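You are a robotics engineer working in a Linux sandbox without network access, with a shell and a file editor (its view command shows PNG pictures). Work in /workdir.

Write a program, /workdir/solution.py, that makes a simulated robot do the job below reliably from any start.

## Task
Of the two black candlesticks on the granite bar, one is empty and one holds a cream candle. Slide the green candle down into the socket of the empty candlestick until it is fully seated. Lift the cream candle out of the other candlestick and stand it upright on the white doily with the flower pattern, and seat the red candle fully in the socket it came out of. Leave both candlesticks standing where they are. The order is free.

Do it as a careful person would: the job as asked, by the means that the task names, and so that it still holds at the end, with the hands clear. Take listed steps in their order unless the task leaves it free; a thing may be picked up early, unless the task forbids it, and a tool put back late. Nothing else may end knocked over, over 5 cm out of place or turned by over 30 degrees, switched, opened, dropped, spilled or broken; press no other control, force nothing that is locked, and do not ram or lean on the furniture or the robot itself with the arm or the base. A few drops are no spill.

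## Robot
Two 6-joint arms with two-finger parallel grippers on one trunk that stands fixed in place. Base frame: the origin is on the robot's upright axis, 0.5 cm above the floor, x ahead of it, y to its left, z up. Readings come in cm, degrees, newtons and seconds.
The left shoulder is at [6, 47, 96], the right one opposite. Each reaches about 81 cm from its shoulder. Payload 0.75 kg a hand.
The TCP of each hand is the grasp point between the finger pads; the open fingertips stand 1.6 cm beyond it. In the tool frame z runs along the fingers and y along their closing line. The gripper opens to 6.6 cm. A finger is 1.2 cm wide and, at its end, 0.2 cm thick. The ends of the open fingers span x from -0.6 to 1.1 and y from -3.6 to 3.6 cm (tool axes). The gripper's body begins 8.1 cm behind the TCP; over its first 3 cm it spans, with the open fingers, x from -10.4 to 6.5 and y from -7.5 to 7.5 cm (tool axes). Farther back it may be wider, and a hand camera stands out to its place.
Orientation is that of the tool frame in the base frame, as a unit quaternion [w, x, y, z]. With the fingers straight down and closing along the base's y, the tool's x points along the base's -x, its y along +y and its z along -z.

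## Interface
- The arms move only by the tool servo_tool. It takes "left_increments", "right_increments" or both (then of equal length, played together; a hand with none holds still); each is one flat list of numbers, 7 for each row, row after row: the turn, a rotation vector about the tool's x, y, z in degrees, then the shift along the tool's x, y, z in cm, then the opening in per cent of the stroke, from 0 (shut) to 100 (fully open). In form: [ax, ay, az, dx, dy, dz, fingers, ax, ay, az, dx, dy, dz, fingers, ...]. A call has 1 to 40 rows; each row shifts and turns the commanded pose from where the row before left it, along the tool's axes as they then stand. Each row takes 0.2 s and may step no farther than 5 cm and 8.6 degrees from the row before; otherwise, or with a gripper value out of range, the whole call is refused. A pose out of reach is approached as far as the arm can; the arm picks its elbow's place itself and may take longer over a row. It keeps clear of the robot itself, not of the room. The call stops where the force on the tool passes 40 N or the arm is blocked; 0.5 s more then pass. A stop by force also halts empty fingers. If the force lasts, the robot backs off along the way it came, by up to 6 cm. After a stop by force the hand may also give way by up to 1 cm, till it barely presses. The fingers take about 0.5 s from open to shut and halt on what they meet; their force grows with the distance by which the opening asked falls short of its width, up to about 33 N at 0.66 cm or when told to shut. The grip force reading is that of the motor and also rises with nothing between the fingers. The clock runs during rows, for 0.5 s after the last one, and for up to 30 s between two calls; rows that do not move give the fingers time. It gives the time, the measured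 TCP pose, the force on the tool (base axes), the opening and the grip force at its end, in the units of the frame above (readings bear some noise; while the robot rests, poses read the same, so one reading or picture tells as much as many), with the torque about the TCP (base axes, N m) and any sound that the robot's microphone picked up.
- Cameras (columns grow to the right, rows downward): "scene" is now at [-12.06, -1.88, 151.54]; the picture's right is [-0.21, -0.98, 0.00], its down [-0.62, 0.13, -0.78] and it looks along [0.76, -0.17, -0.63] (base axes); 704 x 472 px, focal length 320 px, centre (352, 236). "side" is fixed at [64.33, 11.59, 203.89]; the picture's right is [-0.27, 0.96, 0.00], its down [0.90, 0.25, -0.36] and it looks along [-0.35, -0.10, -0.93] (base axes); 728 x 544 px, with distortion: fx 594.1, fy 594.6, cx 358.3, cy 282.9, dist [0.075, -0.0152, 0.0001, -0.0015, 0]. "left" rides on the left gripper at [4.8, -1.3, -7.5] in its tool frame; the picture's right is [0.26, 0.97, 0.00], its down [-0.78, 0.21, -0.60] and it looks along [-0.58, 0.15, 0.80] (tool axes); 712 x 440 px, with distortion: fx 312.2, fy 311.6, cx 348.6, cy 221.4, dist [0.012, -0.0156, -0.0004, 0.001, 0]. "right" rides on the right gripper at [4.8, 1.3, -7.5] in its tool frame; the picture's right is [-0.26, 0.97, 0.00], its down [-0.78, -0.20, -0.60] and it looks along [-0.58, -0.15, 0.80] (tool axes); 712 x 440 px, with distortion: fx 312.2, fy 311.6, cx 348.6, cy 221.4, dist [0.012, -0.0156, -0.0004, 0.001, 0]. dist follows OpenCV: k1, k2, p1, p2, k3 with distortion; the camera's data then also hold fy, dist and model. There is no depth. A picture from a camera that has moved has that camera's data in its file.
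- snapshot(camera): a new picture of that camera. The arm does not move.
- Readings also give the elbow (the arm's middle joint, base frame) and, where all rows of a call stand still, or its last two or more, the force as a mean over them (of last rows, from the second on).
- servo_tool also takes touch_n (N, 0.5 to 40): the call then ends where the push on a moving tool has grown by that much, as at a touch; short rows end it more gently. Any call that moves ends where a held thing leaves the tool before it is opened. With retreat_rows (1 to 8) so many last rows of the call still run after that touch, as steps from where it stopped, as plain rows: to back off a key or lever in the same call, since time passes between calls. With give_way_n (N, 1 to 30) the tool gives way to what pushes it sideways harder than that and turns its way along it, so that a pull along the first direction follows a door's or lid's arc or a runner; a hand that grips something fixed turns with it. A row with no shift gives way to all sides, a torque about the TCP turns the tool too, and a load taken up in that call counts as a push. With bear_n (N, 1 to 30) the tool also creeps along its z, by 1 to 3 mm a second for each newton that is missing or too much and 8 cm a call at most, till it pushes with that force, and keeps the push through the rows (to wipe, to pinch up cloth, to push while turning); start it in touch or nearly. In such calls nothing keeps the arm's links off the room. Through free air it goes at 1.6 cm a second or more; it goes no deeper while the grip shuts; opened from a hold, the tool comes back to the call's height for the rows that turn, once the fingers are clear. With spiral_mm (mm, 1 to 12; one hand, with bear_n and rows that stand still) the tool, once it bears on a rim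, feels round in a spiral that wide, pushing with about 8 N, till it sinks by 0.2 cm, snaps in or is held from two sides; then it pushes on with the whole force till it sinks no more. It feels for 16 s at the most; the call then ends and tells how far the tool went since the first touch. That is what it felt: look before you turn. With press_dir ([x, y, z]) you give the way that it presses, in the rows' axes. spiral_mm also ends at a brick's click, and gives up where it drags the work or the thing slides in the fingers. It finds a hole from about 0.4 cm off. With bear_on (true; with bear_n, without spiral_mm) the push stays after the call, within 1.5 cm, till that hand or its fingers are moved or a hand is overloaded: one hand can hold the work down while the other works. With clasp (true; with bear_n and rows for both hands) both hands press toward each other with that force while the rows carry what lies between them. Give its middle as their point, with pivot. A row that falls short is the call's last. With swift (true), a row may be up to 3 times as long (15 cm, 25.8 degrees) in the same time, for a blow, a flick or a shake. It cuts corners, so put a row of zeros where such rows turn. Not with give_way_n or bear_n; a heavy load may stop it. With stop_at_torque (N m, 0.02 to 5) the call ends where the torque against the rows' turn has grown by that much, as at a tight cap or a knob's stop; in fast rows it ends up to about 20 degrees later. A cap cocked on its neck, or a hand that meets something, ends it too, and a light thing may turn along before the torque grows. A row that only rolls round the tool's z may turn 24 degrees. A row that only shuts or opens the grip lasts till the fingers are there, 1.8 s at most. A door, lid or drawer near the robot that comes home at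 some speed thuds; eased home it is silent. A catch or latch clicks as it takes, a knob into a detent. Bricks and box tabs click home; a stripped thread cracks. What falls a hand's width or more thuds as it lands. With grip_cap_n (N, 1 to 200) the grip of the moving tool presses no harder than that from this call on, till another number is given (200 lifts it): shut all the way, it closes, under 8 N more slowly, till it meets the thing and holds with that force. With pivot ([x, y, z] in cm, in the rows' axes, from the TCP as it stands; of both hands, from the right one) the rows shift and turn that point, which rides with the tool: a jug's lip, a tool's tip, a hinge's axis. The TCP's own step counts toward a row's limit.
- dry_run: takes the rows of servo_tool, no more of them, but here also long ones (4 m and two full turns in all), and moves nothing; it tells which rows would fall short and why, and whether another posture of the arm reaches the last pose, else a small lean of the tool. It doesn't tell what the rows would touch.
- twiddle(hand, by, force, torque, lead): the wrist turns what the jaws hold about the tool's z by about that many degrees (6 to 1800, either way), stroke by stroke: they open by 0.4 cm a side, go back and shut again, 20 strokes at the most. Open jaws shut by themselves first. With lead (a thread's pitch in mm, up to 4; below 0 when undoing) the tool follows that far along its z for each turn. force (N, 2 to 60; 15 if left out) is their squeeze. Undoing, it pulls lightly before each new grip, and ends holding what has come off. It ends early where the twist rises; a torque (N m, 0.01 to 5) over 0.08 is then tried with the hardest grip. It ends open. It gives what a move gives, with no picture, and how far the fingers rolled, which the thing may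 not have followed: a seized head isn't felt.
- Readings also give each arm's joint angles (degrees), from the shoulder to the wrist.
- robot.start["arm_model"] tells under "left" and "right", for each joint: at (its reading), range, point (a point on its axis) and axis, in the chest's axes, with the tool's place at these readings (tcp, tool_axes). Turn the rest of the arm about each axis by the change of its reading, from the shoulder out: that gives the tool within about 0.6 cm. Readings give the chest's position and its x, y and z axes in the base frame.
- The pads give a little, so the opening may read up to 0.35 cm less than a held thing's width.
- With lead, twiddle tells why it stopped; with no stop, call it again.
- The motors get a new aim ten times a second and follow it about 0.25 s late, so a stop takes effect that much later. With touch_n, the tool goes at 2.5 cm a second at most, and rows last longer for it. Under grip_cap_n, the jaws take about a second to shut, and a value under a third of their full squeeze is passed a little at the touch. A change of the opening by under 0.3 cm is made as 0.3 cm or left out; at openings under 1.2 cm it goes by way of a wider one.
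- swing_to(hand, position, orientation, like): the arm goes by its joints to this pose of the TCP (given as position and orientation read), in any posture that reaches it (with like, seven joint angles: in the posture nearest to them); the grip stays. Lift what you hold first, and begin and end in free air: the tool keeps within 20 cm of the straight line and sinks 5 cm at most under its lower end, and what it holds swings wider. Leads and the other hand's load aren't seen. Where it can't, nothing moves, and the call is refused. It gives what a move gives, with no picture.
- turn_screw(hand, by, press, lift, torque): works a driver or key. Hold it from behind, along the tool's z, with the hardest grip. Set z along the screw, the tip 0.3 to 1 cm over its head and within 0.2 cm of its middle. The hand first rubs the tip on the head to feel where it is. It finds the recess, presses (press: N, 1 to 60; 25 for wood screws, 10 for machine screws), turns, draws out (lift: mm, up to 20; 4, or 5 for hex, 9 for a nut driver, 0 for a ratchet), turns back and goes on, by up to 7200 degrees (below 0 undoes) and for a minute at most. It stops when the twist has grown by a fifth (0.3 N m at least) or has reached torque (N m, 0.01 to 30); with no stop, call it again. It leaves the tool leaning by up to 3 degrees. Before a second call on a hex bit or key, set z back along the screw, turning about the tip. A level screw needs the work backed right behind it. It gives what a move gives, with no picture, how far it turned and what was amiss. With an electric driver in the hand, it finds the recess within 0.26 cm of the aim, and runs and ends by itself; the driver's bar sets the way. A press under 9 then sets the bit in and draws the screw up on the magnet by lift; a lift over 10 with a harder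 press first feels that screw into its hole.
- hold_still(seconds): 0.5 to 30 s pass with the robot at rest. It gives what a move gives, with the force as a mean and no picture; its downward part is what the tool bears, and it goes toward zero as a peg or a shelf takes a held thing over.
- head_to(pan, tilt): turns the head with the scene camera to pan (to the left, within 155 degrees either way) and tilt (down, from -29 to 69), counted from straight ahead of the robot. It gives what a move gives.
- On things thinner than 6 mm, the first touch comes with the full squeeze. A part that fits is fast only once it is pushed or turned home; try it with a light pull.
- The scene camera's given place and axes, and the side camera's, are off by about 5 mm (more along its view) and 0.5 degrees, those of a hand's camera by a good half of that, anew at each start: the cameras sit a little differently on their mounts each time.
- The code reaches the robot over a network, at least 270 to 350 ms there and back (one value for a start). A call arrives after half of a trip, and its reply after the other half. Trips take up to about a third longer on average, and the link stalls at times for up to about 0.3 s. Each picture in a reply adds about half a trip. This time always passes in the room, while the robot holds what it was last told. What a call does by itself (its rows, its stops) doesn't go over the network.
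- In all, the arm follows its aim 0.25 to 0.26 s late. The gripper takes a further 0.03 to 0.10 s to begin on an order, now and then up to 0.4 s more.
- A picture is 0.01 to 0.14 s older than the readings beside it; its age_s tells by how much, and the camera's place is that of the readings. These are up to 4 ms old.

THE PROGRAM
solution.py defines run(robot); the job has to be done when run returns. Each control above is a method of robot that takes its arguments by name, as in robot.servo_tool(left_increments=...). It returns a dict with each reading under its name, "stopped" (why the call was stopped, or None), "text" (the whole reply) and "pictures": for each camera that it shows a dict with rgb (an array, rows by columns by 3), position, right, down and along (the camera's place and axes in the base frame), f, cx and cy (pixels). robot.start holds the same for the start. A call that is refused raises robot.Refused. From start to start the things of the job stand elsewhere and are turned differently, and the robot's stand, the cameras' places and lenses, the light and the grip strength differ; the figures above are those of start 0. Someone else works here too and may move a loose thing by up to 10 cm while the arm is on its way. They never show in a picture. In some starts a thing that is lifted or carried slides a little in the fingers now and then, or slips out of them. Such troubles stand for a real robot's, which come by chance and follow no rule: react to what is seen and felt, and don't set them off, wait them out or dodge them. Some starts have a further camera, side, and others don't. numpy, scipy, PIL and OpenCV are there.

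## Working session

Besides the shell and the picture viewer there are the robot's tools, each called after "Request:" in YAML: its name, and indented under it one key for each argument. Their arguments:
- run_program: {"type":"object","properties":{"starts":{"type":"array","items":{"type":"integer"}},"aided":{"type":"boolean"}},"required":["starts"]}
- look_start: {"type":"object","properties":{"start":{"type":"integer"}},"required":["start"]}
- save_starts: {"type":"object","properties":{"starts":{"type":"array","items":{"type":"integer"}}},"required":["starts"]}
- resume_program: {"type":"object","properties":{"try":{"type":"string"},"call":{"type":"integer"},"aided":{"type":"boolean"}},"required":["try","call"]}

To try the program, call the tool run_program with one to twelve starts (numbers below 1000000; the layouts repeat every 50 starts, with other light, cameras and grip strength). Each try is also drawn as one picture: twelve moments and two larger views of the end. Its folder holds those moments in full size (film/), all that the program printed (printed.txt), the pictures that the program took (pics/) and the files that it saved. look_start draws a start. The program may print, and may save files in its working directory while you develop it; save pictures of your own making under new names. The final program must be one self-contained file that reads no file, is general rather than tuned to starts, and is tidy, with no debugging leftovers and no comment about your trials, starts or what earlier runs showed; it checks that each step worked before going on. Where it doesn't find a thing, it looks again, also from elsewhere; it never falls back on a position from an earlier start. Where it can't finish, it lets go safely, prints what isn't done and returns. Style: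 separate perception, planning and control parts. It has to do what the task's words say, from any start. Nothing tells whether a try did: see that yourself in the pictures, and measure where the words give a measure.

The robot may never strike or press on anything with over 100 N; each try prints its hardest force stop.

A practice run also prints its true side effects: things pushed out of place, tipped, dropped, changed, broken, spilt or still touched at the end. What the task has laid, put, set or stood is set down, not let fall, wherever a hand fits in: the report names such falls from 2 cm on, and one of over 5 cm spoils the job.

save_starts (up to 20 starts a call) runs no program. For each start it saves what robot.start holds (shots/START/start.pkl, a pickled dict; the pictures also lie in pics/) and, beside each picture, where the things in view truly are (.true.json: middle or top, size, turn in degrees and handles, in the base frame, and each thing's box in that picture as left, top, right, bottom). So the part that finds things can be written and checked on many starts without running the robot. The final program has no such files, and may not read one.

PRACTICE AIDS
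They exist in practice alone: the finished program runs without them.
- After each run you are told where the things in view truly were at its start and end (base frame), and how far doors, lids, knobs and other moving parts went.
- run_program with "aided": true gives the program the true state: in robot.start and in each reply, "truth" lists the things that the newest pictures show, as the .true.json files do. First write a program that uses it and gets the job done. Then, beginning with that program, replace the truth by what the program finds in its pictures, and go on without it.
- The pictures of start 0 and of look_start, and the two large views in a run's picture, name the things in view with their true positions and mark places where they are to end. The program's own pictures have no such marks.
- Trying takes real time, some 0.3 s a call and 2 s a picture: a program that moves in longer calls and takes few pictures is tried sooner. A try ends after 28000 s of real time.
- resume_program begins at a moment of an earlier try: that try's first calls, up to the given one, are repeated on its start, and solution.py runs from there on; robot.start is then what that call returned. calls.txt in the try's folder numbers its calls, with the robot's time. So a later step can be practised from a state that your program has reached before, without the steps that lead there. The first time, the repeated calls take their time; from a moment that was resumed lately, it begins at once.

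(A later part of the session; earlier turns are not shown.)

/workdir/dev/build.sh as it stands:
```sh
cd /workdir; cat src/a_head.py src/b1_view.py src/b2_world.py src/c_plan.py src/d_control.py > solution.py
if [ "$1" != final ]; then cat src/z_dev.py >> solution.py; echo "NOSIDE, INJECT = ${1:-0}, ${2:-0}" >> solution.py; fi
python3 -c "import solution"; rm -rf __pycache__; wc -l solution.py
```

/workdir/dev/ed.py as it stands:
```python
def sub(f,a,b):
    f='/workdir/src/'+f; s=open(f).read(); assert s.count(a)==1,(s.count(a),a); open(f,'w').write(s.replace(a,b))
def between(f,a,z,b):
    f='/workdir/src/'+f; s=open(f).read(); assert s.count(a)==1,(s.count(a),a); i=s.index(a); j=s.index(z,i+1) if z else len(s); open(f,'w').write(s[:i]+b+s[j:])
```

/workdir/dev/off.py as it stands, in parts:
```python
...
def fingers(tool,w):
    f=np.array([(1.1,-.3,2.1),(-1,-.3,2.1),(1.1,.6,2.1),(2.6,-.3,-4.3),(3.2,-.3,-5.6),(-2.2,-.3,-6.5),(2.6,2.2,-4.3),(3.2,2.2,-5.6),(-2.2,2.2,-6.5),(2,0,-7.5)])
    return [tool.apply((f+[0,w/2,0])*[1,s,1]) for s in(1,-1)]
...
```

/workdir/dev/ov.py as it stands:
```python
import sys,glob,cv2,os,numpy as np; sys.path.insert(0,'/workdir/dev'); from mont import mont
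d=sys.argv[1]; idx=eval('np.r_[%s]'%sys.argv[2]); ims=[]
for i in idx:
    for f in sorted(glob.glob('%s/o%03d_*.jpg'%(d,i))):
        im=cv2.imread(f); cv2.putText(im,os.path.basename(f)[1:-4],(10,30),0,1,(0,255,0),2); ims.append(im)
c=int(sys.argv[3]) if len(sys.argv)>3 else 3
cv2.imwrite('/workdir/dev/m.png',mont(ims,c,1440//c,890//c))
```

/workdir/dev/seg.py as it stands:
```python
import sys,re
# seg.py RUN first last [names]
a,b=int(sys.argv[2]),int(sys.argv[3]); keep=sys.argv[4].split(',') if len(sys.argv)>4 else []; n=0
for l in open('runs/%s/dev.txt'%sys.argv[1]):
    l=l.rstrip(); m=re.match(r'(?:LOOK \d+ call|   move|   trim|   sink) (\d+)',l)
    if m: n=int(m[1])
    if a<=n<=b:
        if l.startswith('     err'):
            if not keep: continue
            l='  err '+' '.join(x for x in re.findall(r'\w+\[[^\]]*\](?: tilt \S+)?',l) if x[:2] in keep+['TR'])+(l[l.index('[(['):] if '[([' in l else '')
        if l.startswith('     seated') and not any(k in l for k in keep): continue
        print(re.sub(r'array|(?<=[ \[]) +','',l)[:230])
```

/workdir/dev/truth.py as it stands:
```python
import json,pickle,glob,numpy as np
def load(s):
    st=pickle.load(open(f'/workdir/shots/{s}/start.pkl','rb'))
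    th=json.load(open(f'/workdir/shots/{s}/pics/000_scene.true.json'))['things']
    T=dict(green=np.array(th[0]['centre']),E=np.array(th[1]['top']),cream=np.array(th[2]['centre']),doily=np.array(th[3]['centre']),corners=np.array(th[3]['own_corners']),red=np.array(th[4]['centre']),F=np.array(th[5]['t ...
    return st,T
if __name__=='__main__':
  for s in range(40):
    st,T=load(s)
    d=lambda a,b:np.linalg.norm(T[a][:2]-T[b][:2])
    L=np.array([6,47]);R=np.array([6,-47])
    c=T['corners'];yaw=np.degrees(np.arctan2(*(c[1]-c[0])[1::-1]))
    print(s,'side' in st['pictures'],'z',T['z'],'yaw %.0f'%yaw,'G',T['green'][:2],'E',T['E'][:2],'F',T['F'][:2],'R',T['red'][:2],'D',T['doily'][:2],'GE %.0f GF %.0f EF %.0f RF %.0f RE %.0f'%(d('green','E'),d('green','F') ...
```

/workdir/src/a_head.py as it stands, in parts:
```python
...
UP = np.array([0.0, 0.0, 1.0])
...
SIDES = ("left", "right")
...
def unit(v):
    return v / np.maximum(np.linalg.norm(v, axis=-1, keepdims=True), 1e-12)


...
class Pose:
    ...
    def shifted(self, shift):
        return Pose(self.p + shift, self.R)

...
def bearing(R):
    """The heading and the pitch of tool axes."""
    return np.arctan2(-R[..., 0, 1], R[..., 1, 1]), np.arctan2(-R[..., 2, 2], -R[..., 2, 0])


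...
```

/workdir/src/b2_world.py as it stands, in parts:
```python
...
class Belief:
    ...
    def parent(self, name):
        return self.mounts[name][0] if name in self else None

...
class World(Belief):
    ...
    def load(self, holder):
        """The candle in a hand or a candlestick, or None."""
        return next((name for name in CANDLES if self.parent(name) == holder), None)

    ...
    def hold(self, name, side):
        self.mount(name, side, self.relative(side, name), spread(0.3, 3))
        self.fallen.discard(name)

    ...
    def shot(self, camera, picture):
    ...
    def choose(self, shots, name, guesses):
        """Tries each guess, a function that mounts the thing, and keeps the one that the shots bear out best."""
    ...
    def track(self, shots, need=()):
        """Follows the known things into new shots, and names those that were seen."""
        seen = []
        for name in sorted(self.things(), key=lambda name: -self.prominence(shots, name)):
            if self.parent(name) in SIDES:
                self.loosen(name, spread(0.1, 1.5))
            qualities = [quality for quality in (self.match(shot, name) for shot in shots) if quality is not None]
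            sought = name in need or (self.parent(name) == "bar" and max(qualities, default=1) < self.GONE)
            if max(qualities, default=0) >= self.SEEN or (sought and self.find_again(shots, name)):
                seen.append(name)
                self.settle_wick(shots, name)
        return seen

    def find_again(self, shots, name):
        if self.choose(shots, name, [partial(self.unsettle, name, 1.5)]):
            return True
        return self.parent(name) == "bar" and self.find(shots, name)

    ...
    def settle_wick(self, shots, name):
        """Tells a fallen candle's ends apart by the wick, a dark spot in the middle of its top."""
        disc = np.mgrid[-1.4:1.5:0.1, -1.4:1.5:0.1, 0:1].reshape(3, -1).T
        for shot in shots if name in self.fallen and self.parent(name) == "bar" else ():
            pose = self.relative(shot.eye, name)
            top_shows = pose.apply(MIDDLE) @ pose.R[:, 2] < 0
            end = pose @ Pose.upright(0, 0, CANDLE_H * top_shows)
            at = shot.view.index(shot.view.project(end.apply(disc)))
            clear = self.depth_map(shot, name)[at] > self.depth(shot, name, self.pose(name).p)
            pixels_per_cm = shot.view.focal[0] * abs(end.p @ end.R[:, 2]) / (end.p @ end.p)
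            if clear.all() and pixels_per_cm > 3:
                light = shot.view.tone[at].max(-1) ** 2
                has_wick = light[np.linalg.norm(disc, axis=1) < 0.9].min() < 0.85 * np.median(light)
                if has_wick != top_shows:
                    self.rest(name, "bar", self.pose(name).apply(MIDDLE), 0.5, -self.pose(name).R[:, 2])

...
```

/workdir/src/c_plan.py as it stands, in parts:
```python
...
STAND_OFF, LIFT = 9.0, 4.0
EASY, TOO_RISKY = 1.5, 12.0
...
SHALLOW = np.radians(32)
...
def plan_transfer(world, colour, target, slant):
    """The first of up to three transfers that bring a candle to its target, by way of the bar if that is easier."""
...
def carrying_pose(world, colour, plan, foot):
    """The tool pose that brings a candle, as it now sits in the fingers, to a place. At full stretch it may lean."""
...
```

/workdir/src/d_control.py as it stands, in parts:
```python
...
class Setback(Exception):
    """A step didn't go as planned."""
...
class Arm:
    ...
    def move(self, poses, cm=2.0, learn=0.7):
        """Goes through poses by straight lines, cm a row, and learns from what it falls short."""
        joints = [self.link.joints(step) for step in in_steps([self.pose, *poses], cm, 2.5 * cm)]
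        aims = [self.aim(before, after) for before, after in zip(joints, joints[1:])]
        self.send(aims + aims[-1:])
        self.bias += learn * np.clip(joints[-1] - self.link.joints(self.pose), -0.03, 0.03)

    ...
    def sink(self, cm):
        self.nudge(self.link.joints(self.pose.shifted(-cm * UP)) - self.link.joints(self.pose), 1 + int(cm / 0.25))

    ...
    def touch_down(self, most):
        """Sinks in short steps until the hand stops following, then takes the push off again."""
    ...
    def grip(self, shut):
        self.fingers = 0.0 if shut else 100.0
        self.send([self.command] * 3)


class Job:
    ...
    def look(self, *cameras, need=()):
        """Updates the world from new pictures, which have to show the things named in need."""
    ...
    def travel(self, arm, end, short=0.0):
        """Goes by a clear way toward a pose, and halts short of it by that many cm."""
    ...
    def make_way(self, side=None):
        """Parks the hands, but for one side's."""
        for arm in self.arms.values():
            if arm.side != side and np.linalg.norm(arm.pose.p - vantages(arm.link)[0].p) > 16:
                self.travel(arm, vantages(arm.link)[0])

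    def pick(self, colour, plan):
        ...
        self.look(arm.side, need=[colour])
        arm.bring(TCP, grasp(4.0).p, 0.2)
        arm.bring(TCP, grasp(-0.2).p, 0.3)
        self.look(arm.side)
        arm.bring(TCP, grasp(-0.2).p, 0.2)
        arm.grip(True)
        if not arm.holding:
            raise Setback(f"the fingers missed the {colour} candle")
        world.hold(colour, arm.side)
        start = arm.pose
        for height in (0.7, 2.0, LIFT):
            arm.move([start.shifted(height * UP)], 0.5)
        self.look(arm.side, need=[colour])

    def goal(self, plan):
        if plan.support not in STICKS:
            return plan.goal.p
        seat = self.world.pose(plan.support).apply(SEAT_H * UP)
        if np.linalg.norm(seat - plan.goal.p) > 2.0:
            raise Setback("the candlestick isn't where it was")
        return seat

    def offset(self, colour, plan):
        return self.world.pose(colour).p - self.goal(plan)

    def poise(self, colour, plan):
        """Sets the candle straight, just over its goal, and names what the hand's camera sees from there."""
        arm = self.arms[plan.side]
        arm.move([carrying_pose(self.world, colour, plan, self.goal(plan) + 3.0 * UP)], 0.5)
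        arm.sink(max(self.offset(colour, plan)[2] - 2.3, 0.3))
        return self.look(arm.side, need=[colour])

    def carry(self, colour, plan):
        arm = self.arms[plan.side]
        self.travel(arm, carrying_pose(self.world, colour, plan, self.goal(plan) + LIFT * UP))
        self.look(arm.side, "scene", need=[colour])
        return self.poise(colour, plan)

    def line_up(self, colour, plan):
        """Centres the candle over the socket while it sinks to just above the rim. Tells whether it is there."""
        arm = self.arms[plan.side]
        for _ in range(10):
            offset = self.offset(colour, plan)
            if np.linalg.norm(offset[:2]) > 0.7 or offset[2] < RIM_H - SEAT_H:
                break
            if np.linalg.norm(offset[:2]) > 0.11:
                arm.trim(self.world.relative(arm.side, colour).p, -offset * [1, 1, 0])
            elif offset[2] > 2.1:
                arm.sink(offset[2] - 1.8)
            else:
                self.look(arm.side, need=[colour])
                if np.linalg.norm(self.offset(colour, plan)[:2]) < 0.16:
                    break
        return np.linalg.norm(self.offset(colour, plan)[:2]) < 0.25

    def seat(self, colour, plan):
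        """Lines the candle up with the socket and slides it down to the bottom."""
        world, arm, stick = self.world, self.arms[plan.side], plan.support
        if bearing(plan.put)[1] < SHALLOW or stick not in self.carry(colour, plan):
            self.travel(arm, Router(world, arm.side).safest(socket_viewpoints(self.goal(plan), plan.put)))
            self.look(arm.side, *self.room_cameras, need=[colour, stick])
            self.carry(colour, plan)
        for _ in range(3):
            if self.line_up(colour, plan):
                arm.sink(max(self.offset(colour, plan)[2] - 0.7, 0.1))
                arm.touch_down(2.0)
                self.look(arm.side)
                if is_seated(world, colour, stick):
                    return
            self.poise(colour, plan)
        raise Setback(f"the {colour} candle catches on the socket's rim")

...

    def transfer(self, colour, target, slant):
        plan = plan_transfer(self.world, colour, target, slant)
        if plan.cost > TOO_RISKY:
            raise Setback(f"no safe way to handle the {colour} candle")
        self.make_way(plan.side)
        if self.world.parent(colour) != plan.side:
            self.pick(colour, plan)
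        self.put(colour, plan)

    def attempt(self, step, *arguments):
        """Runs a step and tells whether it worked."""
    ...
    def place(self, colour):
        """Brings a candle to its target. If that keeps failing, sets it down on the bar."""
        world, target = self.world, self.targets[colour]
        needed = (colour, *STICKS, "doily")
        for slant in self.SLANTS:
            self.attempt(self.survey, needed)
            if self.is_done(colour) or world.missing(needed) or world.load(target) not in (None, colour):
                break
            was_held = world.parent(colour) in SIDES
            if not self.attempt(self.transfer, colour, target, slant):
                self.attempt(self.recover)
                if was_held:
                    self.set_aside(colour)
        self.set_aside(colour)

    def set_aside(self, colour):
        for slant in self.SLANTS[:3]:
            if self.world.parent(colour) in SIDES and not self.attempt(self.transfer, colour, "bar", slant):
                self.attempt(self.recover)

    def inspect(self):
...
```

```bash
cd /workdir && f='^ move\|^ trim\|^ sink\|poised'; python3 dev/seg.py 014_start11 11 22 cr | cut -c1-220 | uniq | head -40; python3 dev/seg.py 014_start11 86 150 cr | grep -v "$f" | sed -E 's#(fi|se|re|gr)/.. [-0-9.]+,? ?##g' | cut -c1-170 | head -80
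```

```text
LOOK 4 call 11 t=22 se/ri 0.62, cr/ri 0.52
 err cr[0.11 0. 0.32] tilt 0/0
 seated cream [0. 0.01 0.03]
 grip True 5.24
 move 13 r 1 to [36.4 -8.4 117.4] off [0.02 0.01 -0.19] ++-+++ F19
 move 14 r 1 to [36.4 -8.4 118.7] off [-0.01 0.14 -0.06] ++-+++ F20
 move 15 r 1 to [36.4 -8.4 120.7] off [-0.17 0.12 -0.02] ++-+++ F22
LOOK 5 call 16 t=30 cr/ri 0.18, cr/ri 0.20, se/ri 0.18
 err cr[0.65 0.72 2.1 ] tilt 0/30 TRUE[-0.7 -0.6 2.25]
 held [0.16 0.09 3.56] pitch 41.6 roll -0.1 [([-0.16, 0.13, 4. ])]
## Setback: cream: not seen where it should be
PLAN cream right cost 0.32 [54. 41.] [24. 42.] bar [71.14 -20.87 88.1 ] axes [-0. -0.01 1. ] [0. 0. 1.]
 route inset 7 risk 0.06
## Setback: stopped in row 25 (right hand): the held thing left the tool; the commanded pose is now the measured one
 grip False 6.57
 route risk 0.00
 move 19 r 6 to [27. -38. 126.] off [-1.38 -0.56 0.68] ---++- F11
LOOK 6 call 21 t=47 fi/ri 0.70, fi/sc 0.67, se/ri 0.63, se/sc 0.69, re/ri 0.74, re/sc 0.75, gr/sc 0.84
 err [([36.5, 4.8, 90.4], 0), ([63.4, -20.6, 90.3], 90), ([54.8, -17.8, 90.4], 0)]
LOOK 7 call 21 t=47 cr/ri 0.38, cr/sc 0.41, cr/ri 0.29, cr/sc 0.33, cr/ri 0.24, cr/sc 0.35, cr/ri 0.17, cr/sc 0.21, cr/ri 0.34, cr/sc 0.45, cr/ri 0.11, cr/ri 0.19, cr/sc 0.19, cr/ri 0.16, cr/ri 0.22, cr/ri 0.38, cr/sc 0.
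 err cr[0.14 -0.07 0.42] tilt 90/90
PLAN cream right cost 23.52 [-148. 112.] [48. 22.] bar [73.06 -18.57 88.14] axes [-0.85 -0.53 -0. ] [0. 0. 1.]
## Setback: no safe way to handle the cream candle
PLAN cream right cost 23.52 [-148. 112.] [48. 22.] bar [73.06 -18.57 88.14] axes [-0.85 -0.53 -0. ] [0. 0. 1.]
## Setback: no safe way to handle the cream candle
PLAN cream right cost 23.56 [-148. 112.] [48. 22.] bar [73.06 -18.57 88.14] axes [-0.85 -0.53 -0. ] [0. 0. 1.]
## Setback: no safe way to handle the cream candle
PLAN cream right cost 23.56 [-148. 112.] [48. 22.] bar [73.06 -18.57 88.14] axes [-0.85 -0.53 -0. ] [0. 0. 1.]
## Setback: no safe way to handle the cream candle
PLAN cream right cost 23.53 [-148. 112.] [48. 22.] bar [73.06 -18.57 88.14] axes [-0.85 -0.53 -0. ] [0. 0. 1.]
## Setback: no safe way to handle the cream candle
PLAN cream right cost 23.53 [-148. 112.] [48. 22.] bar [73.06 -18.57 88.14] axes [-0.85 -0.53 -0. ] [0. 0. 1.]
## Setback: no safe way to handle the cream candle
PLAN green left cost 0.05 [-30. 38.] [-42. 38.] first candlestick [49.71 9.3 113.2 ] axes [0. 0. 1.] [0. 0. 1.]
 route risk 0.18
 move 22 l 19 to [30.5 18.1 102.1] off [0.01 0.24 0.05] -+++-- F7
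LOOK 26 call 86 t=175 cr/ri 0.52
 err cr[0.08 -0.07 0.14] tilt 90/90 TRUE[-0.2 0. 0.05]
 held [0.27 -0.04 3.65] pitch 54.7 roll -0.0 [([-0.13, -0.07, 0.04])]
 grip False 6.55
LOOK 27 call 89 t=181 cr/ri 0.49
 err cr[0.08 -0.07 0.14] tilt 90/90
 route risk 0.02
LOOK 28 call 93 t=187 cr/le 0.29, cr/ri 0.46, cr/sc 0.48, 
 err cr[0.09 -0.1 0.16] tilt 90/90
PLAN cream right cost 1.34 [32. 48.] [180. 138.] bar [68.07 -18.3 87.9 ] axes [-0.85 -0.52 -0. ] [0. 0. 1.]
 route risk 0.15
LOOK 29 call 96 t=196 cr/ri 0.57, cr/sc 0.49, 
 err cr[0.08 -0.11 0.16] tilt 90/90
 route risk 0.15
LOOK 30 call 98 t=201 cr/ri 0.59
 err cr[0.09 -0.11 0.16] tilt 90/90
LOOK 31 call 100 t=204 cr/ri 0.57
 err cr[0.07 -0.12 0.16] tilt 90/90
LOOK 32 call 103 t=208 cr/ri 0.71
 err cr[0.09 -0.11 0.15] tilt 90/90
 grip True 5.19
## Setback: stopped in row 6 (right hand): the held thing left the tool; the commanded pose is now the measured one
 grip False 6.59
 route risk 0.00
LOOK 33 call 111 t=225 
 err [([49.5, 9.5, 115.6], 0), ([65.9, -19.0, 90.4], 0), ([35.9, -8.5, 115.6], 0)]
LOOK 34 call 111 t=225 cr/ri 0.58, cr/sc 0.23, cr/ri 0.36, cr/sc 0.11, cr/ri 0.26, cr/sc 0.19, cr/ri 0.00, cr/sc 0.00, cr/sc 0.01, cr/ri 0.25, cr/ri 0.25, cr/sc 0.24, cr/
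 err cr[0.07 -0.09 0.16]
PLAN cream right cost 0.07 [6. 38.] [36. 38.] bar [70. -16. 87.91] axes [0. 0. 1.] [0. 0. 1.]
 route risk 0.18
LOOK 35 call 114 t=235 cr/ri 0.64, 
 err cr[0.04 -0.1 0.16]
 route risk 0.18
LOOK 36 call 116 t=240 cr/ri 0.44
 err cr[0. -0.08 0.17]
LOOK 37 call 118 t=243 cr/ri 0.65
 err cr[-0.02 -0.11 0.15]
LOOK 38 call 122 t=249 cr/ri 0.52
 err cr[-0. -0.1 0.08] tilt 180/0
## Setback: the cream candle isn't as planned for
PLAN cream right cost 7.17 [-126. 134.] [45. 44.] bar [34.08 10.08 90.49] axes [0. 0. -1.] [0.71 0.71 -0. ]
 route risk 0.15
LOOK 39 call 125 t=261 cr/ri 0.62, 
 err cr[0.13 -0.16 0.16]
## Setback: the cream candle isn't as planned for
PLAN cream right cost 0.07 [6. 38.] [36. 38.] bar [70. -16. 87.91] axes [0. 0. 1.] [0. 0. 1.]
 route risk 0.18
LOOK 40 call 127 t=271 cr/ri 0.43
 err cr[0.01 -0.15 0.16]
LOOK 41 call 129 t=274 cr/ri 0.70
 err cr[-0.04 -0.16 0.15]
LOOK 42 call 132 t=278 cr/ri 0.52
 err cr[-0.04 -0.15 0.07] tilt 180/0
## Setback: the cream candle isn't as planned for
PLAN cream right cost 7.33 [-126. 134.] [45. 44.] bar [34.08 10.08 90.48] axes [0. 0. -1.] [0.71 0.71 -0. ]
 route risk 0.15
LOOK 43 call 135 t=290 cr/ri 0.59, 
 err cr[0.1 -0.17 0.15]
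## Setback: the cream candle isn't as planned for
PLAN cream right cost 0.12 [24. 46.] [24. 46.] bar [68.07 -18.3 87.9 ] axes [0. 0. 1.] [0. 0. 1.]
 route risk 0.15
LOOK 44 call 137 t=300 cr/ri 0.59
 err cr[-0.09 -0.16 0.15]
LOOK 45 call 139 t=303 cr/ri 0.62
 err cr[-0.1 -0.18 0.14]
LOOK 46 call 143 t=309 cr/ri 0.65
 err cr[-0.09 -0.18 0.15]
 grip True 5.22
LOOK 47 call 148 t=317 cr/ri 0.59
 err cr[-0.08 -0.16 0.15] tilt 0/0
 held [0.11 -0.05 3.56] pitch 43.8 roll -0.1 []
 route inset 15 risk 0.00
```

```bash
cd /workdir && f='^ move\|^ trim\|^ sink\|poised\|route'; for r in 15 16; do python3 dev/seg.py 014_start$r 45 100 gr | grep -v "$f" | sed -E 's#(fi|se|re|cr)/.. [-0-9.]+,? ?##g' | cut -c1-170 | head -42; echo; done
```

```text
LOOK 13 call 46 t=87 gr/ri 0.60, 
 err gr[-0.16 0.14 0.47] tilt 2/4
 held [0.1 0.04 4.46] pitch 28.1 roll -0.2 []
## Setback: stopped in row 7 (right hand): the held thing left the tool; the commanded pose is now the measured one
 grip False 6.6
LOOK 14 call 51 t=100 
 err [([36.8, 4.6, 89.5], 0), ([52.8, -32.7, 89.6], 0), ([41.3, -24.8, 89.6], 0)]
LOOK 15 call 51 t=100 gr/sc 0.61, gr/sc 0.51, gr/sc 0.46, gr/sc 0.22, gr/sc 0.25, gr/sc 0.23, gr/sc 0.18, gr/sc 0.24, gr/sc 0.17
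 err gr[-0.12 0.27 0.48]
PLAN green right cost 1.62 [-6. 26.] [42. 26.] first candlestick [56.65 -2.59 112.38] axes [0. 0. 1.] [0. 0. 1.]
LOOK 16 call 54 t=111 gr/ri 0.67
 err gr[-0.12 0.26 0.44]
LOOK 17 call 56 t=117 gr/ri 0.77, 
 err gr[-0.14 0.24 0.44]
LOOK 18 call 58 t=120 gr/ri 0.78, 
 err gr[-0.16 0.23 0.46]
LOOK 19 call 61 t=125 gr/ri 0.58, 
 err gr[-0.14 0.22 0.35] tilt 180/0
## Setback: the green candle isn't as planned for
PLAN green right cost 5.56 [-6. 34.] [-180. 124.] bar [39.29 -42. 89.86] axes [0. 0. -1.] [1. 0. -0.]
LOOK 20 call 63 t=131 gr/ri 0.76, 
 err gr[-0.12 0.22 0.43]
## Setback: the green candle isn't as planned for
PLAN green right cost 1.61 [-6. 26.] [42. 26.] first candlestick [56.66 -2.58 112.31] axes [0. 0. 1.] [0. 0. 1.]
LOOK 21 call 65 t=136 gr/ri 0.70, 
 err gr[-0.13 0.26 0.44]
LOOK 22 call 67 t=139 gr/ri 0.77, 
 err gr[-0.16 0.24 0.43]
LOOK 23 call 70 t=144 gr/ri 0.57, 
 err gr[-0.15 0.23 0.33] tilt 180/0
## Setback: the green candle isn't as planned for
PLAN green right cost 5.63 [-6. 34.] [-180. 124.] bar [39.29 -42. 89.84] axes [0. 0. -1.] [1. 0. -0.]
LOOK 24 call 72 t=150 gr/ri 0.76, 
 err gr[-0.13 0.23 0.4 ]
## Setback: the green candle isn't as planned for
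PLAN green right cost 1.76 [-6. 26.] [42. 26.] first candlestick [56.65 -2.58 112.27] axes [0. 0. 1.] [0. 0. 1.]
LOOK 25 call 74 t=154 gr/ri 0.75, 
 err gr[-0.17 0.25 0.41]
LOOK 26 call 76 t=156 gr/ri 0.76, 
 err gr[-0.17 0.24 0.41]
LOOK 27 call 79 t=161 gr/ri 0.57, 
 err gr[-0.15 0.23 0.31] tilt 180/0

LOOK 13 call 48 t=92 gr/le 0.73, 
 err gr[-0.24 -0.19 0.34] tilt 0/0
 held [0.08 -0.26 3.6 ] pitch 42.6 roll -0.7 []
## Setback: stopped in row 5 (left hand): the held thing left the tool; the commanded pose is now the measured one
 grip False 6.6
LOOK 14 call 53 t=103 
 err [([37.4, 6.7, 89.5], 0), ([64.0, -17.3, 89.6], 0), ([50.2, -17.8, 89.6], 0)]
LOOK 15 call 53 t=103 gr/le 0.63, gr/sc 0.19, gr/le 0.74, gr/sc 0.80, gr/le 0.35, gr/sc 0.32, gr/sc 0.63, gr/sc 0.27, gr/le 0.27, gr/sc 0.32, gr/le 0.19, gr/sc 0.22, gr/l
 err gr[-0.21 -0.18 0.42]
PLAN green left cost 0.77 [-96. 38.] [-36. 38.] first candlestick [52.36 12.18 112.3 ] axes [0. 0. 1.] [0. 0. 1.]
LOOK 16 call 56 t=113 gr/le 0.85, gr/sc 0.80, 
 err gr[-0.19 -0.17 0.42]
LOOK 17 call 58 t=118 gr/le 0.66, 
 err gr[-0.17 -0.17 0.43]
LOOK 18 call 60 t=121 gr/le 0.59, 
 err gr[-0.16 -0.18 0.44]
LOOK 19 call 63 t=126 gr/le 0.59, 
 err gr[-0.13 -0.16 0.36] tilt 180/0
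## Setback: the green candle isn't as planned for
PLAN green left cost 6.11 [-96. 42.] [90. 132.] bar [42. 20.71 89.87] axes [0. 0. -1.] [-0. -1. -0.]
LOOK 20 call 65 t=132 gr/le 0.77, 
 err gr[-0.11 -0.2 0.43]
## Setback: the green candle isn't as planned for
PLAN green left cost 0.77 [-96. 38.] [-36. 38.] first candlestick [52.44 12.14 112.3 ] axes [0. 0. 1.] [0. 0. 1.]
LOOK 21 call 67 t=137 gr/le 0.64, 
 err gr[-0.1 -0.19 0.44]
LOOK 22 call 69 t=140 gr/le 0.59, 
 err gr[-0.1 -0.19 0.45]
LOOK 23 call 72 t=145 gr/le 0.62, 
 err gr[-0.1 -0.18 0.46]
 grip True 5.24
LOOK 24 call 77 t=152 gr/le 0.65, 
 err gr[-0.11 -0.23 0.37] tilt 0/0
 held [0.07 -0.28 3.92] pitch 38.4 roll -1.4 []
LOOK 25 call 80 t=160 gr/le 0.26, gr/le 0.57, 
 err gr[-0.25 -0.72 0.41] tilt 4/4 TRUE[0.2 0.8 3.45]
 held [0.07 -0.45 4.56] pitch 42.5 roll -0.1 [([0.27, 0.39, 3.46])]
LOOK 26 call 83 t=165 gr/le 0.65, 
 err gr[-0.06 -0.44 0.33] tilt 0/1 TRUE[0.1 0.2 2.55]
 held [0.04 -0.4 4.56] pitch 42.8 roll -0.1 [([0.09, 0.18, 2.51])]
LOOK 27 call 86 t=169 gr/le 0.65, 
 err gr[-0.02 -0.42 0.36] tilt 0/1 TRUE[0. 0.1 1.85]
```

```bash
cd /workdir && python3 dev/ov.py runs/014_start11 4,5,32,38 2; python3 - <<'E'
import pickle
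for r,a,b in(('014_start11',11,18),('014_start11',103,108),('014_start15',41,48),('014_start16',43,50),('013_start15',11,16)):
    L=[l for l in pickle.load(open(f'runs/{r}/log.pkl','rb'))[1:] if l[0]!='state']
    for i in range(a,b):
        n,k,x=L[i]; h='left' if 'left_increments' in k or k.get('camera')=='left' else 'right'
        print(r,i+1,n,x.get('clock'),x.get(h+'_position'),x.get(h+'_grip_width'),x.get(h+'_finger_force'),(x.get('stopped') or '')[:30])
E
```

```text
014_start11 12 servo_tool 24.8 [36.0, -8.5, 116.57] 5.24 32.9 
014_start11 13 servo_tool 26.3 [36.02, -8.48, 117.08] 5.24 32.9 
014_start11 14 servo_tool 27.9 [35.98, -8.34, 118.51] 5.24 33.4 
014_start11 15 servo_tool 30.0 [35.81, -8.34, 120.56] 4.6 32.7 
014_start11 16 snapshot None None None None 
014_start11 17 servo_tool 37.5 [64.47, -18.41, 103.09] 0.0 25.3 stopped in row 25 (right hand)
014_start11 18 servo_tool 39.4 [64.36, -18.42, 102.99] 6.57 0.0 
014_start11 104 servo_tool 210.6 [62.66, -21.52, 90.29] 5.19 33.4 
014_start11 105 servo_tool 212.0 [62.7, -21.55, 90.91] 5.19 32.9 
014_start11 106 servo_tool 213.7 [62.73, -21.5, 92.24] 5.19 33.2 
014_start11 107 servo_tool 216.1 [62.69, -21.51, 94.6] 0.0 26.1 stopped in row 6 (right hand):
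014_start11 108 servo_tool 217.9 [62.64, -21.54, 94.56] 6.59 0.1 
014_start15 42 servo_tool 81.5 [36.69, 4.71, 91.51] 5.21 32.5 
014_start15 43 servo_tool 83.0 [36.69, 4.88, 91.95] 5.21 33.3 
014_start15 44 servo_tool 84.8 [36.7, 4.63, 93.51] 5.21 33.5 
014_start15 45 servo_tool 86.8 [36.74, 4.64, 95.48] 5.21 32.9 
014_start15 46 snapshot None None None None 
014_start15 47 servo_tool 91.0 [33.24, 5.69, 106.87] 0.0 24.6 stopped in row 7 (right hand):
014_start15 48 servo_tool 92.8 [33.24, 5.69, 106.87] 6.6 0.0 
014_start16 44 servo_tool 86.6 [37.9, 6.22, 90.92] 5.24 21.7 
014_start16 45 servo_tool 88.1 [37.78, 6.37, 91.42] 5.24 21.9 
014_start16 46 servo_tool 89.7 [37.87, 6.21, 92.83] 5.24 22.0 
014_start16 47 servo_tool 91.7 [37.92, 6.27, 94.84] 5.24 22.1 
014_start16 48 snapshot None None None None 
014_start16 49 servo_tool 95.3 [37.56, 11.65, 100.47] 0.0 17.1 stopped in row 5 (left hand): 
014_start16 50 servo_tool 97.2 [37.56, 11.65, 100.47] 6.6 0.0 
013_start15 12 servo_tool 22.4 [37.65, -6.71, 115.91] 5.25 33.4 
013_start15 13 servo_tool 23.8 [37.67, -6.59, 116.26] 5.25 32.7 
013_start15 14 servo_tool 25.6 [37.65, -6.62, 117.89] 5.25 32.7 
013_start15 15 servo_tool 28.3 [37.52, -6.77, 120.04] 0.0 25.6 stopped in row 6 (right hand):
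013_start15 16 servo_tool 31.0 [37.48, -6.74, 120.03] 6.6 0.1 
```

View /workdir/dev/m.png

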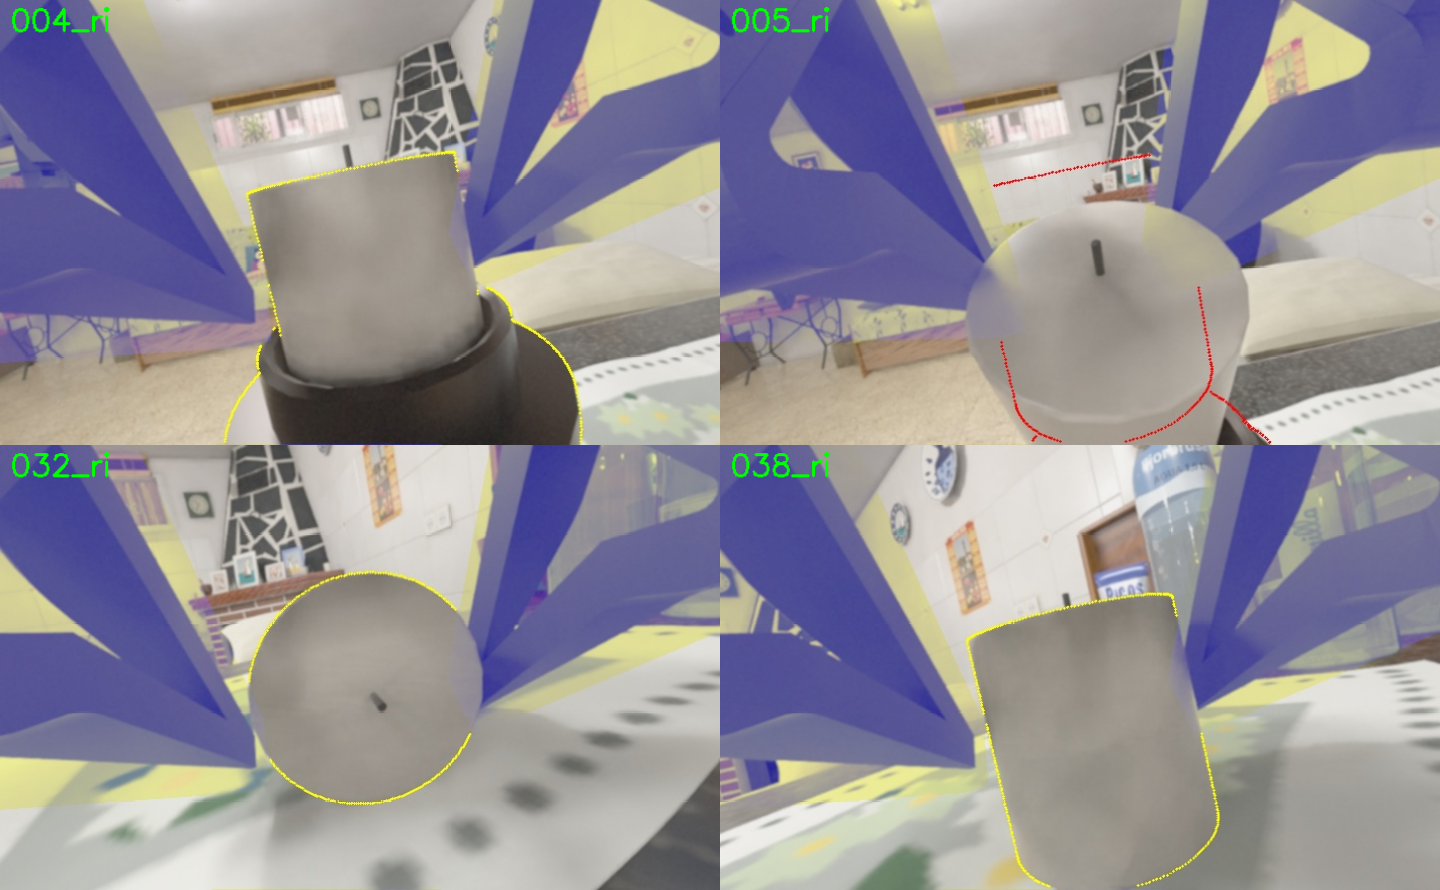

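```bash
cd /workdir/dev && python3 - <<'E'
from ed import *
sub('b2_world.py','''            pixels_per_cm = shot.view.focal[0] * abs(end.p @ end.R[:, 2]) / (end.p @ end.p)
            if clear.all() and pixels_per_cm > 3:
''','''            facing = unit(end.p) @ end.R[:, 2] * (-1 if top_shows else 1)
            if clear.all() and facing > 0.35 and facing * shot.view.focal[0] / np.linalg.norm(end.p) > 3:
''')
sub('b2_world.py','''        if self.choose(shots, name, [partial(self.unsettle, name, 1.5)]):
''','''        nudges = (1.5, 3.0) if self.parent(name) in SIDES else (1.5,)
        if self.choose(shots, name, [partial(self.unsettle, name, cm) for cm in nudges]):
''')
sub('d_control.py','''        start = arm.pose
        for height in (0.7, 2.0, LIFT):
            arm.move([start.shifted(height * UP)], 0.5)
        self.look(arm.side, need=[colour])
''','''        start, width = arm.pose, world.openings[arm.side]
        for height in (0.7, 2.0, LIFT):
            arm.move([start.shifted(height * UP)], 0.5)
        is_firm = colour in self.look(arm.side) and abs(world.openings[arm.side] - width) < 0.3
        if from_bar and not is_firm:
            arm.touch_down(LIFT + 1)
            arm.grip(False)
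            raise Setback(f"the {colour} candle is slipping")
''')
sub('d_control.py','''        world.hold(colour, arm.side)
''','''        from_bar = world.parent(colour) == "bar"
        world.hold(colour, arm.side)
''')
sub('b2_world.py','''            sought = name in need or (self.parent(name) == "bar" and max(qualities, default=1) < self.GONE)
''','''            gone = self.parent(name) == "bar" and max(qualities, default=1) < self.GONE
            sought = gone or name in need or self.parent(name) in SIDES
''')
between('d_control.py','''    def carry(self''','''    def line_up''','''    def carry(self, colour, plan):
        """Brings the candle over its goal, and tells whether it is seen in the fingers."""
        self.travel(self.arms[plan.side], carrying_pose(self.world, colour, plan, self.goal(plan) + LIFT * UP))
        return colour in self.look(plan.side, "scene")

''')
sub('d_control.py','''        if bearing(plan.put)[1] < SHALLOW or stick not in self.carry(colour, plan):
''','''        if not (bearing(plan.put)[1] > SHALLOW and self.carry(colour, plan) and stick in self.poise(colour, plan)):
''')
sub('d_control.py','''need=[colour, stick])
            self.carry(colour, plan)
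''','''need=[colour, stick])
            self.carry(colour, plan)
            self.poise(colour, plan)
''')
sub('d_control.py','''            self.carry(colour, plan)
            arm.sink(max(self.offset(colour, plan)[2] - 0.9, 0.1))
            arm.touch_down(2.8)
''','''            if self.carry(colour, plan):
                self.poise(colour, plan)
                arm.sink(max(self.offset(colour, plan)[2] - 0.9, 0.1))
            arm.touch_down(self.offset(colour, plan)[2] + 2.0)
''')
between('d_control.py','''    def transfer(self''','''        self.make_way(plan.side)''','''    def transfer(self, colour, plan):
''')
sub('d_control.py','''            was_held = world.parent(colour) in SIDES
            if not self.attempt(self.transfer, colour, target, slant):
''','''            plan, was_held = plan_transfer(world, colour, target, slant), world.parent(colour) in SIDES
            if plan.cost > TOO_RISKY:
                print(f"For now there is no safe way to handle the {colour} candle.")
                break
            if not self.attempt(self.transfer, colour, plan):
''')
sub('d_control.py','''            if self.world.parent(colour) in SIDES and not self.attempt(self.transfer, colour, "bar", slant):
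                self.attempt(self.recover)
''','''            if self.world.parent(colour) in SIDES:
                if not self.attempt(self.transfer, colour, plan_transfer(self.world, colour, "bar", slant)):
                    self.attempt(self.recover)
''')
E
cd .. && bash dev/build.sh 1; for r in 11 12 13 14 15 16; do echo == $r; awk '/poised/{p=1} p&&/sink|trim/{printf "%s ", $0} /grip False/{p=0; print ""}' runs/014_start$r/dev.txt | grep array | sed -E 's/array|[()]|, *//g; s/ +/ /g; s/trim [0-9]+ \[[^]]*\]/T/g; s/sink [0-9]+ [0-9.]+/S/g; s/[-+0]{6} //g; s/\[\[/[/g; s/\]\]/]/g; s/([0-9])-/\1 -/g; s/([0-9]\.[0-9]{2})([0-9])/\1 \2/g; s/([0-9]\.[0-9]{2})([0-9])/\1 \2/g'; done
```

```text
1495 solution.py
== 11
 T [-0.08 0.01 2.43] S [ 0.04 -0.07 1.93] F26 S [0.06 0.01 0.59] F25 S [0.02 0.03 0.36] F25 S [ 0.07 0.03 -0. ] F24 S [0.03 0.06 0.03] F23 
 T [-0.1 0.06 2.09] T [ 0.12 -0.14 2.04] T [-0.07 -0.01 2.06] S [-0.06 0.04 0.82] F25 S [-0.04 0.11 0.37] F24 S [-0.05 0.02 0.1 ] F22 S [-0.1 -0.03 0.05] F24 
== 12
 T [-0.14 0.13 2.12] T [ 0.01 -0.02 2.33] S [ 0.07 -0.11 1.97] F20 T [-0.09 -0.04 1.78] S [-0.01 -0.11 0.83] F24 S [-0.05 -0.11 0.47] F23 S [-0.03 -0.12 0.11] F22 S [-0.07 -0.07 0.04] F22 
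 S [ 0.04 -0.04 1.71] F23 S [-0.07 -0.14 0.64] F21 S [-0.07 -0.12 0.24] F21 S [-0.07 -0.13 0.2 ] F12 
== 13
 S [-0.04 -0.06 1.84] F25 S [-0.02 -0.11 0.7 ] F25 S [ 0.02 -0.1 0.24] F25 S [ 0.04 -0.12 0.07] F24 S [ 0.03 -0.11 0.09] F23 
 T [-0.02 0.02 2.41] S [ 0.02 -0.12 1.74] F20 T [-0.08 0.02 1.78] S [-0.09 0.11 0.68] F19 S [-0.06 0.11 0.33] F19 S [-0.1 0.11 0.08] F19 S [-0.09 0.13 0.1 ] F19 
== 14
 S [-0.01 0.09 0.84] F25 S [0.02 0.04 0.43] F24 S [ 0.1 0.15 -0.01] F25 S [0.13 0.13 0. ] F24 
 T [ 0.03 -0. 2.06] S [ 0.02 -0.01 0.71] F22 S [ 0.03 -0.03 0.25] F22 S [-0.04 -0.11 0.13] F21 S [-0.05 -0.1 0.15] F22 
== 15
 T [-0.06 -0.07 2.41] S [ 0.04 -0.02 1.92] F22 S [ 0.03 -0.05 0.66] F22 S [ 0.02 -0.01 0.3 ] F21 S [-0.04 0.09 0.07] F21 S [-0.09 0.04 0.1 ] F22 
 T [-0. -0. 2.62] S [0.01 0.02 1.73] F36 S [0.1 0.07 0.81] F34 S [0.04 0.05 0.32] F34 S [-0.09 0.14 0.07] F32 S [-0.11 0.11 0.06] F31 
== 16
 T [0.05 0.08 2.43] S [0.03 0.09 1.82] F31 S [0.01 0.08 0.65] F30 S [-0.04 0.11 0.19] F30 S [-0.02 0.11 0.03] F30 S [-0.1 0.15 0.02] F27 
 S [ 0.03 -0.09 1.89] F24 S [-0.06 0.03 0.52] F24 S [-0.11 0.04 0.19] F24 S [-0.16 0.01 0.02] F22 S [-0.17 -0.02 0.06] F20 
```

```bash
cd /workdir && bash dev/build.sh 0 5; python3 dev/truth.py | awk '{printf "%s:%s ", $1,$2}'
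```

```text
1495 solution.py
0:True 1:True 2:True 3:True 4:True 5:True 6:True 7:True 8:True 9:True 10:True 11:True 12:True 13:True 14:True 15:True 16:True 17:True 18:True 19:True 20:True 21:True 22:True 23:True 24:True 25:True 26:True 27:True 28:True 29:True 30:True 31:True 32:True 33:True 34:True 35:True 36:True 37:True 38:True 39:True 
```

Request:
run_program:
  starts: [18,19,20,21]
  aided: true

```text
start 18: the program ran to its end; ended at 550 s after 235 calls; force stops 0; side effects: candle tipped; candle on the floor; candle was dropped, not set down; candle was dropped, not set down; picture: runs/015_start18/film.png
truly, at the start (base frame, cm): votive candle middle [43.1, 12.5, 90.5], turned -42.0 degrees; candlestick socket top [58.6, 14.1, 112.9], turned -54.0 degrees; votive candle middle [36.2, -6.1, 115.7], turned 121.0 degrees; lace doily middle [65.7, -19.7, 87.8], its own corners [[41.5, -16.2, 87.8], [68.8, -42.8, 87.9], [88.9, -23.5, 87.8], [61.6, 3.1, 87.8]], 100% lying open; votive candle middle [51.1, -19.8, 90.5], turned -48.0 degrees; candlestick socket top [36.2, -6.1, 112.9], turned 121.0 degrees; flower magnet middle [43.2, -78.9, 117.8], turned -138.0 degrees; village magnet middle [55.1, -68.3, 128.1], turned -138.0 degrees; flower magnet middle [43.4, -78.7, 123.6], turned -138.0 degrees; village magnet middle [61.1, -62.9, 123.2], turned -138.0 degrees; round magnet middle [48.9, -73.5, 133.6], turned -138.0 degrees; village magnet middle [54.3, -68.9, 135.1], turned -138.0 degrees; village magnet middle [59.9, -63.7, 132.4], turned -138.0 degrees; round magnet middle [37.6, -83.6, 124.1], turned -138.0 degrees; flower magnet middle [43.1, -78.9, 132.6], turned -138.0 degrees; round magnet middle [33.7, -87.1, 119.1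], turned -138.0 degrees
truly, at the end (base frame, cm): votive candle middle [58.5, 14.3, 115.7], turned -48.0 degrees; candlestick socket top [58.6, 14.1, 112.9], turned -54.0 degrees; votive candle middle [32.0, -12.5, 3.5], turned 102.0 degrees; lace doily middle [65.7, -19.8, 87.8], its own corners [[41.4, -16.4, 87.8], [68.9, -42.8, 87.9], [88.9, -23.4, 87.8], [61.4, 3.0, 87.8]], 100% lying open; votive candle middle [36.2, -6.1, 115.7], turned -19.0 degrees; candlestick socket top [36.3, -6.1, 112.9], turned 119.0 degrees; round magnet middle [49.0, -73.4, 122.9], turned -138.0 degrees; souvenir magnet middle [54.3, -69.0, 118.5], turned -138.0 degrees; candlestick middle [36.3, -6.1, 101.0], turned 119.0 degrees; village magnet middle [59.9, -63.7, 132.4], turned -138.0 degrees; village magnet middle [54.3, -68.9, 135.1], turned -138.0 degrees; village magnet middle [61.1, -62.9, 123.2], turned -138.0 degrees; round magnet middle [48.9, -73.5, 133.6], turned -138.0 degrees; flower magnet middle [43.4, -78.7, 123.6], turned -138.0 degrees; village magnet middle [61.5, -62.3, 139.0], turned -138.0 degrees; flower magnet middle [43.1, -78.9, 132.6], turned -138.0 degrees
[21] SOUND ['heard: thud']
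[22] SOUND ['heard: thud, thud']
[22] Setback: the candle left the fingers
[47] Setback: no clear way for the left hand
[50] Setback: no clear way for the right hand
[69] SOUND ['heard: thud']
[69] Setback: stopped in row 8 (left hand): the held thing left the tool; the commanded pose is now the measured one
[77] Setback: the green candle isn't as planned for
[129] SOUND ['heard: thud']
[130] Setback: the candle left the fingers
[140] Setback: the red candle isn't as planned for
[195] Setback: no clear way for the left hand
[198] Setback: no clear way for the right hand
[225] Setback: no clear way for the left hand
[228] Setback: no clear way for the right hand
[235] Not done: the cream candle isn't in its place
[235] end t=531 cpu=205

start 19: the program ran to its end; ended at 316 s after 155 calls; force stops 0; side effects: candle was dropped, not set down; candle was dropped, not set down; picture: runs/015_start19/film.png
truly, at the start (base frame, cm): votive candle middle [45.8, 7.4, 89.3], turned -100.0 degrees; candlestick socket top [63.2, 12.2, 111.7], turned 138.0 degrees; votive candle middle [46.4, -8.7, 114.5], turned -49.0 degrees; lace doily middle [71.6, -19.3, 86.6], its own corners [[47.4, -15.6, 86.6], [74.5, -42.4, 86.7], [94.8, -23.3, 86.6], [67.7, 3.6, 86.6]], 100% lying open; votive candle middle [57.0, -19.3, 89.3], turned -49.0 degrees; candlestick socket top [46.4, -8.7, 111.7], turned -49.0 degrees; flower magnet middle [48.5, -78.3, 116.6], turned -139.0 degrees; souvenir magnet middle [59.7, -68.5, 117.3], turned -139.0 degrees; village magnet middle [60.5, -67.8, 126.9], turned -139.0 degrees; round magnet middle [54.3, -72.9, 132.4], turned -139.0 degrees; flower magnet middle [48.5, -78.3, 131.4], turned -139.0 degrees; village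 magnet middle [66.6, -62.5, 122.1], turned -139.0 degrees; village magnet middle [59.8, -68.4, 134.0], turned -139.0 degrees; village magnet middle [65.4, -63.3, 131.3], turned -139.0 degrees; candlestick middle [46.4, -8.7, 99.8], turned -49.0 degrees
truly, at the end (base frame, cm): votive candle middle [63.1, 12.1, 114.5], turned 141.0 degrees; candlestick socket top [63.2, 12.2, 111.7], turned 138.0 degrees; votive candle middle [75.0, -22.7, 89.3], turned -92.0 degrees; lace doily middle [71.6, -19.3, 86.6], its own corners [[47.4, -15.6, 86.6], [74.5, -42.4, 86.7], [94.8, -23.3, 86.6], [67.7, 3.6, 86.6]], 100% lying open; votive candle middle [46.3, -8.8, 114.5], turned -55.0 degrees; candlestick socket top [46.4, -8.7, 111.7], turned -49.0 degrees; candlestick middle [46.4, -8.7, 99.8], turned -49.0 degrees; village magnet middle [60.5, -67.8, 126.9], turned -139.0 degrees
[19] SOUND ['heard: thud']
[20] Setback: the candle left the fingers
[28] Setback: the cream candle isn't as planned for
[73] SOUND ['heard: thud']
[74] Setback: the candle left the fingers
[155] Done: the green and red candles are seated and the cream one stands on the doily.
[155] end t=313 cpu=52

start 20: the program ran to its end; ended at 331 s after 173 calls; force stops 0; side effects: none; picture: runs/015_start20/film.png
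truly, at the start (base frame, cm): votive candle middle [43.2, 9.8, 90.7], turned -144.0 degrees; candlestick socket top [56.2, 15.2, 113.1], turned 175.0 degrees; votive candle middle [40.1, -0.1, 115.9], turned 134.0 degrees; lace doily middle [68.0, -16.1, 88.0], its own corners [[43.6, -13.4, 88.0], [71.9, -39.1, 88.1], [91.3, -19.1, 88.0], [63.1, 6.6, 88.0]], 100% lying open; votive candle middle [53.4, -16.8, 90.7], turned -46.0 degrees; candlestick socket top [40.1, -0.1, 113.1], turned 134.0 degrees; round magnet middle [53.1, -70.4, 123.1], turned -136.0 degrees; flower magnet middle [47.5, -76.0, 118.0], turned -136.0 degrees; souvenir magnet middle [58.2, -65.8, 118.7], turned -136.0 degrees; flower magnet middle [47.6, -75.8, 123.8], turned -136.0 degrees; village magnet middle [59.0, -65.0, 128.3], turned -136.0 degrees; village magnet middle [64.8, -59.5, 123.4], turned -136.0 degrees; village magnet middle [58.2, -65.7, 135.3], turned -136.0 degrees; freezer door middle [49.5, -78.3, 139.6], turned to 0.0 degrees (shut 0.0, open 110.0); candlestick middle [56.2, 15.2, 101.2], turned 175.0 degrees
truly, at the end (base frame, cm): votive candle middle [56.1, 15.3, 115.9], turned -160.0 degrees; candlestick socket top [56.2, 15.2, 113.1], turned 175.0 degrees; votive candle middle [71.9, -18.0, 90.7], turned 100.0 degrees; lace doily middle [68.0, -16.2, 88.0], its own corners [[43.6, -13.5, 88.0], [71.9, -39.1, 88.1], [91.3, -19.1, 88.0], [63.0, 6.5, 88.0]], 100% lying open; votive candle middle [40.0, -0.3, 115.9], turned 24.0 degrees; candlestick socket top [40.1, -0.2, 113.1], turned 134.0 degrees; round magnet middle [53.1, -70.4, 123.1], turned -136.0 degrees; village magnet middle [59.0, -65.0, 128.3], turned -136.0 degrees; souvenir magnet middle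 [58.2, -65.8, 118.7], turned -136.0 degrees; village magnet middle [58.2, -65.7, 135.3], turned -136.0 degrees; flower magnet middle [47.6, -75.8, 123.8], turned -136.0 degrees; village magnet middle [63.7, -60.3, 132.6], turned -136.0 degrees; village magnet middle [64.8, -59.5, 123.4], turned -136.0 degrees; flower magnet middle [47.5, -76.0, 118.0], turned -136.0 degrees
truly, parts that move: freezer door turns from 0 (shut) to 110 (open) degrees: 0 at the start, 0 to 0 on the way, 0 at the end
[18] Setback: stopped in row 6 (right hand): the held thing left the tool; the commanded pose is now the measured one
[71] SOUND ['heard: thud']
[72] Setback: the candle left the fingers
[80] Setback: the green candle isn't as planned for
[129] Setback: the candle left the fingers
[137] Setback: the red candle isn't as planned for
[173] Done: the green and red candles are seated and the cream one stands on the doily.
[173] end t=329 cpu=54

start 21: the program ran to its end; ended at 330 s after 157 calls; force stops 0; side effects: none; picture: runs/015_start21/film.png
truly, at the start (base frame, cm): votive candle middle [37.9, 4.0, 89.5], turned -61.0 degrees; candlestick socket top [56.0, 14.1, 111.8], turned -141.0 degrees; votive candle middle [43.3, -8.3, 114.7], turned -42.0 degrees; lace doily middle [69.7, -15.7, 86.8], its own corners [[45.2, -14.9, 86.8], [75.4, -38.2, 86.9], [93.2, -16.7, 86.8], [62.9, 6.6, 86.8]], 100% lying open; votive candle middle [55.2, -17.5, 89.5], turned -42.0 degrees; candlestick socket top [43.3, -8.3, 111.8], turned -42.0 degrees; round magnet middle [59.3, -70.9, 121.9], turned -132.0 degrees; souvenir magnet middle [64.0, -65.9, 117.5], turned -132.0 degrees; village magnet middle [64.7, -65.1, 127.1], turned -132.0 degrees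; village magnet middle [70.1, -59.1, 122.2], turned -132.0 degrees; village magnet middle [64.1, -65.9, 134.1], turned -132.0 degrees; village magnet middle [69.0, -60.0, 131.4], turned -132.0 degrees; candlestick middle [43.3, -8.3, 100.0], turned -42.0 degrees
truly, at the end (base frame, cm): votive candle middle [55.9, 14.2, 114.7], turned -62.0 degrees; candlestick socket top [56.0, 14.1, 111.9], turned -141.0 degrees; votive candle middle [72.3, -17.6, 89.5], turned -59.0 degrees; lace doily middle [69.7, -15.7, 86.8], its own corners [[45.2, -15.0, 86.8], [75.5, -38.2, 86.9], [93.2, -16.7, 86.8], [62.9, 6.5, 86.8]], 100% lying open; votive candle middle [43.4, -8.4, 114.7], turned -38.0 degrees; candlestick socket top [43.3, -8.3, 111.9], turned -42.0 degrees; candlestick middle [43.3, -8.3, 100.0], turned -42.0 degrees
[49] SOUND ['heard: thud']
[50] Setback: the candle left the fingers
[107] Setback: the candle left the fingers
[117] Setback: the red candle isn't as planned for
[157] Done: the green and red candles are seated and the cream one stands on the doily.
[157] end t=327 cpu=55
```

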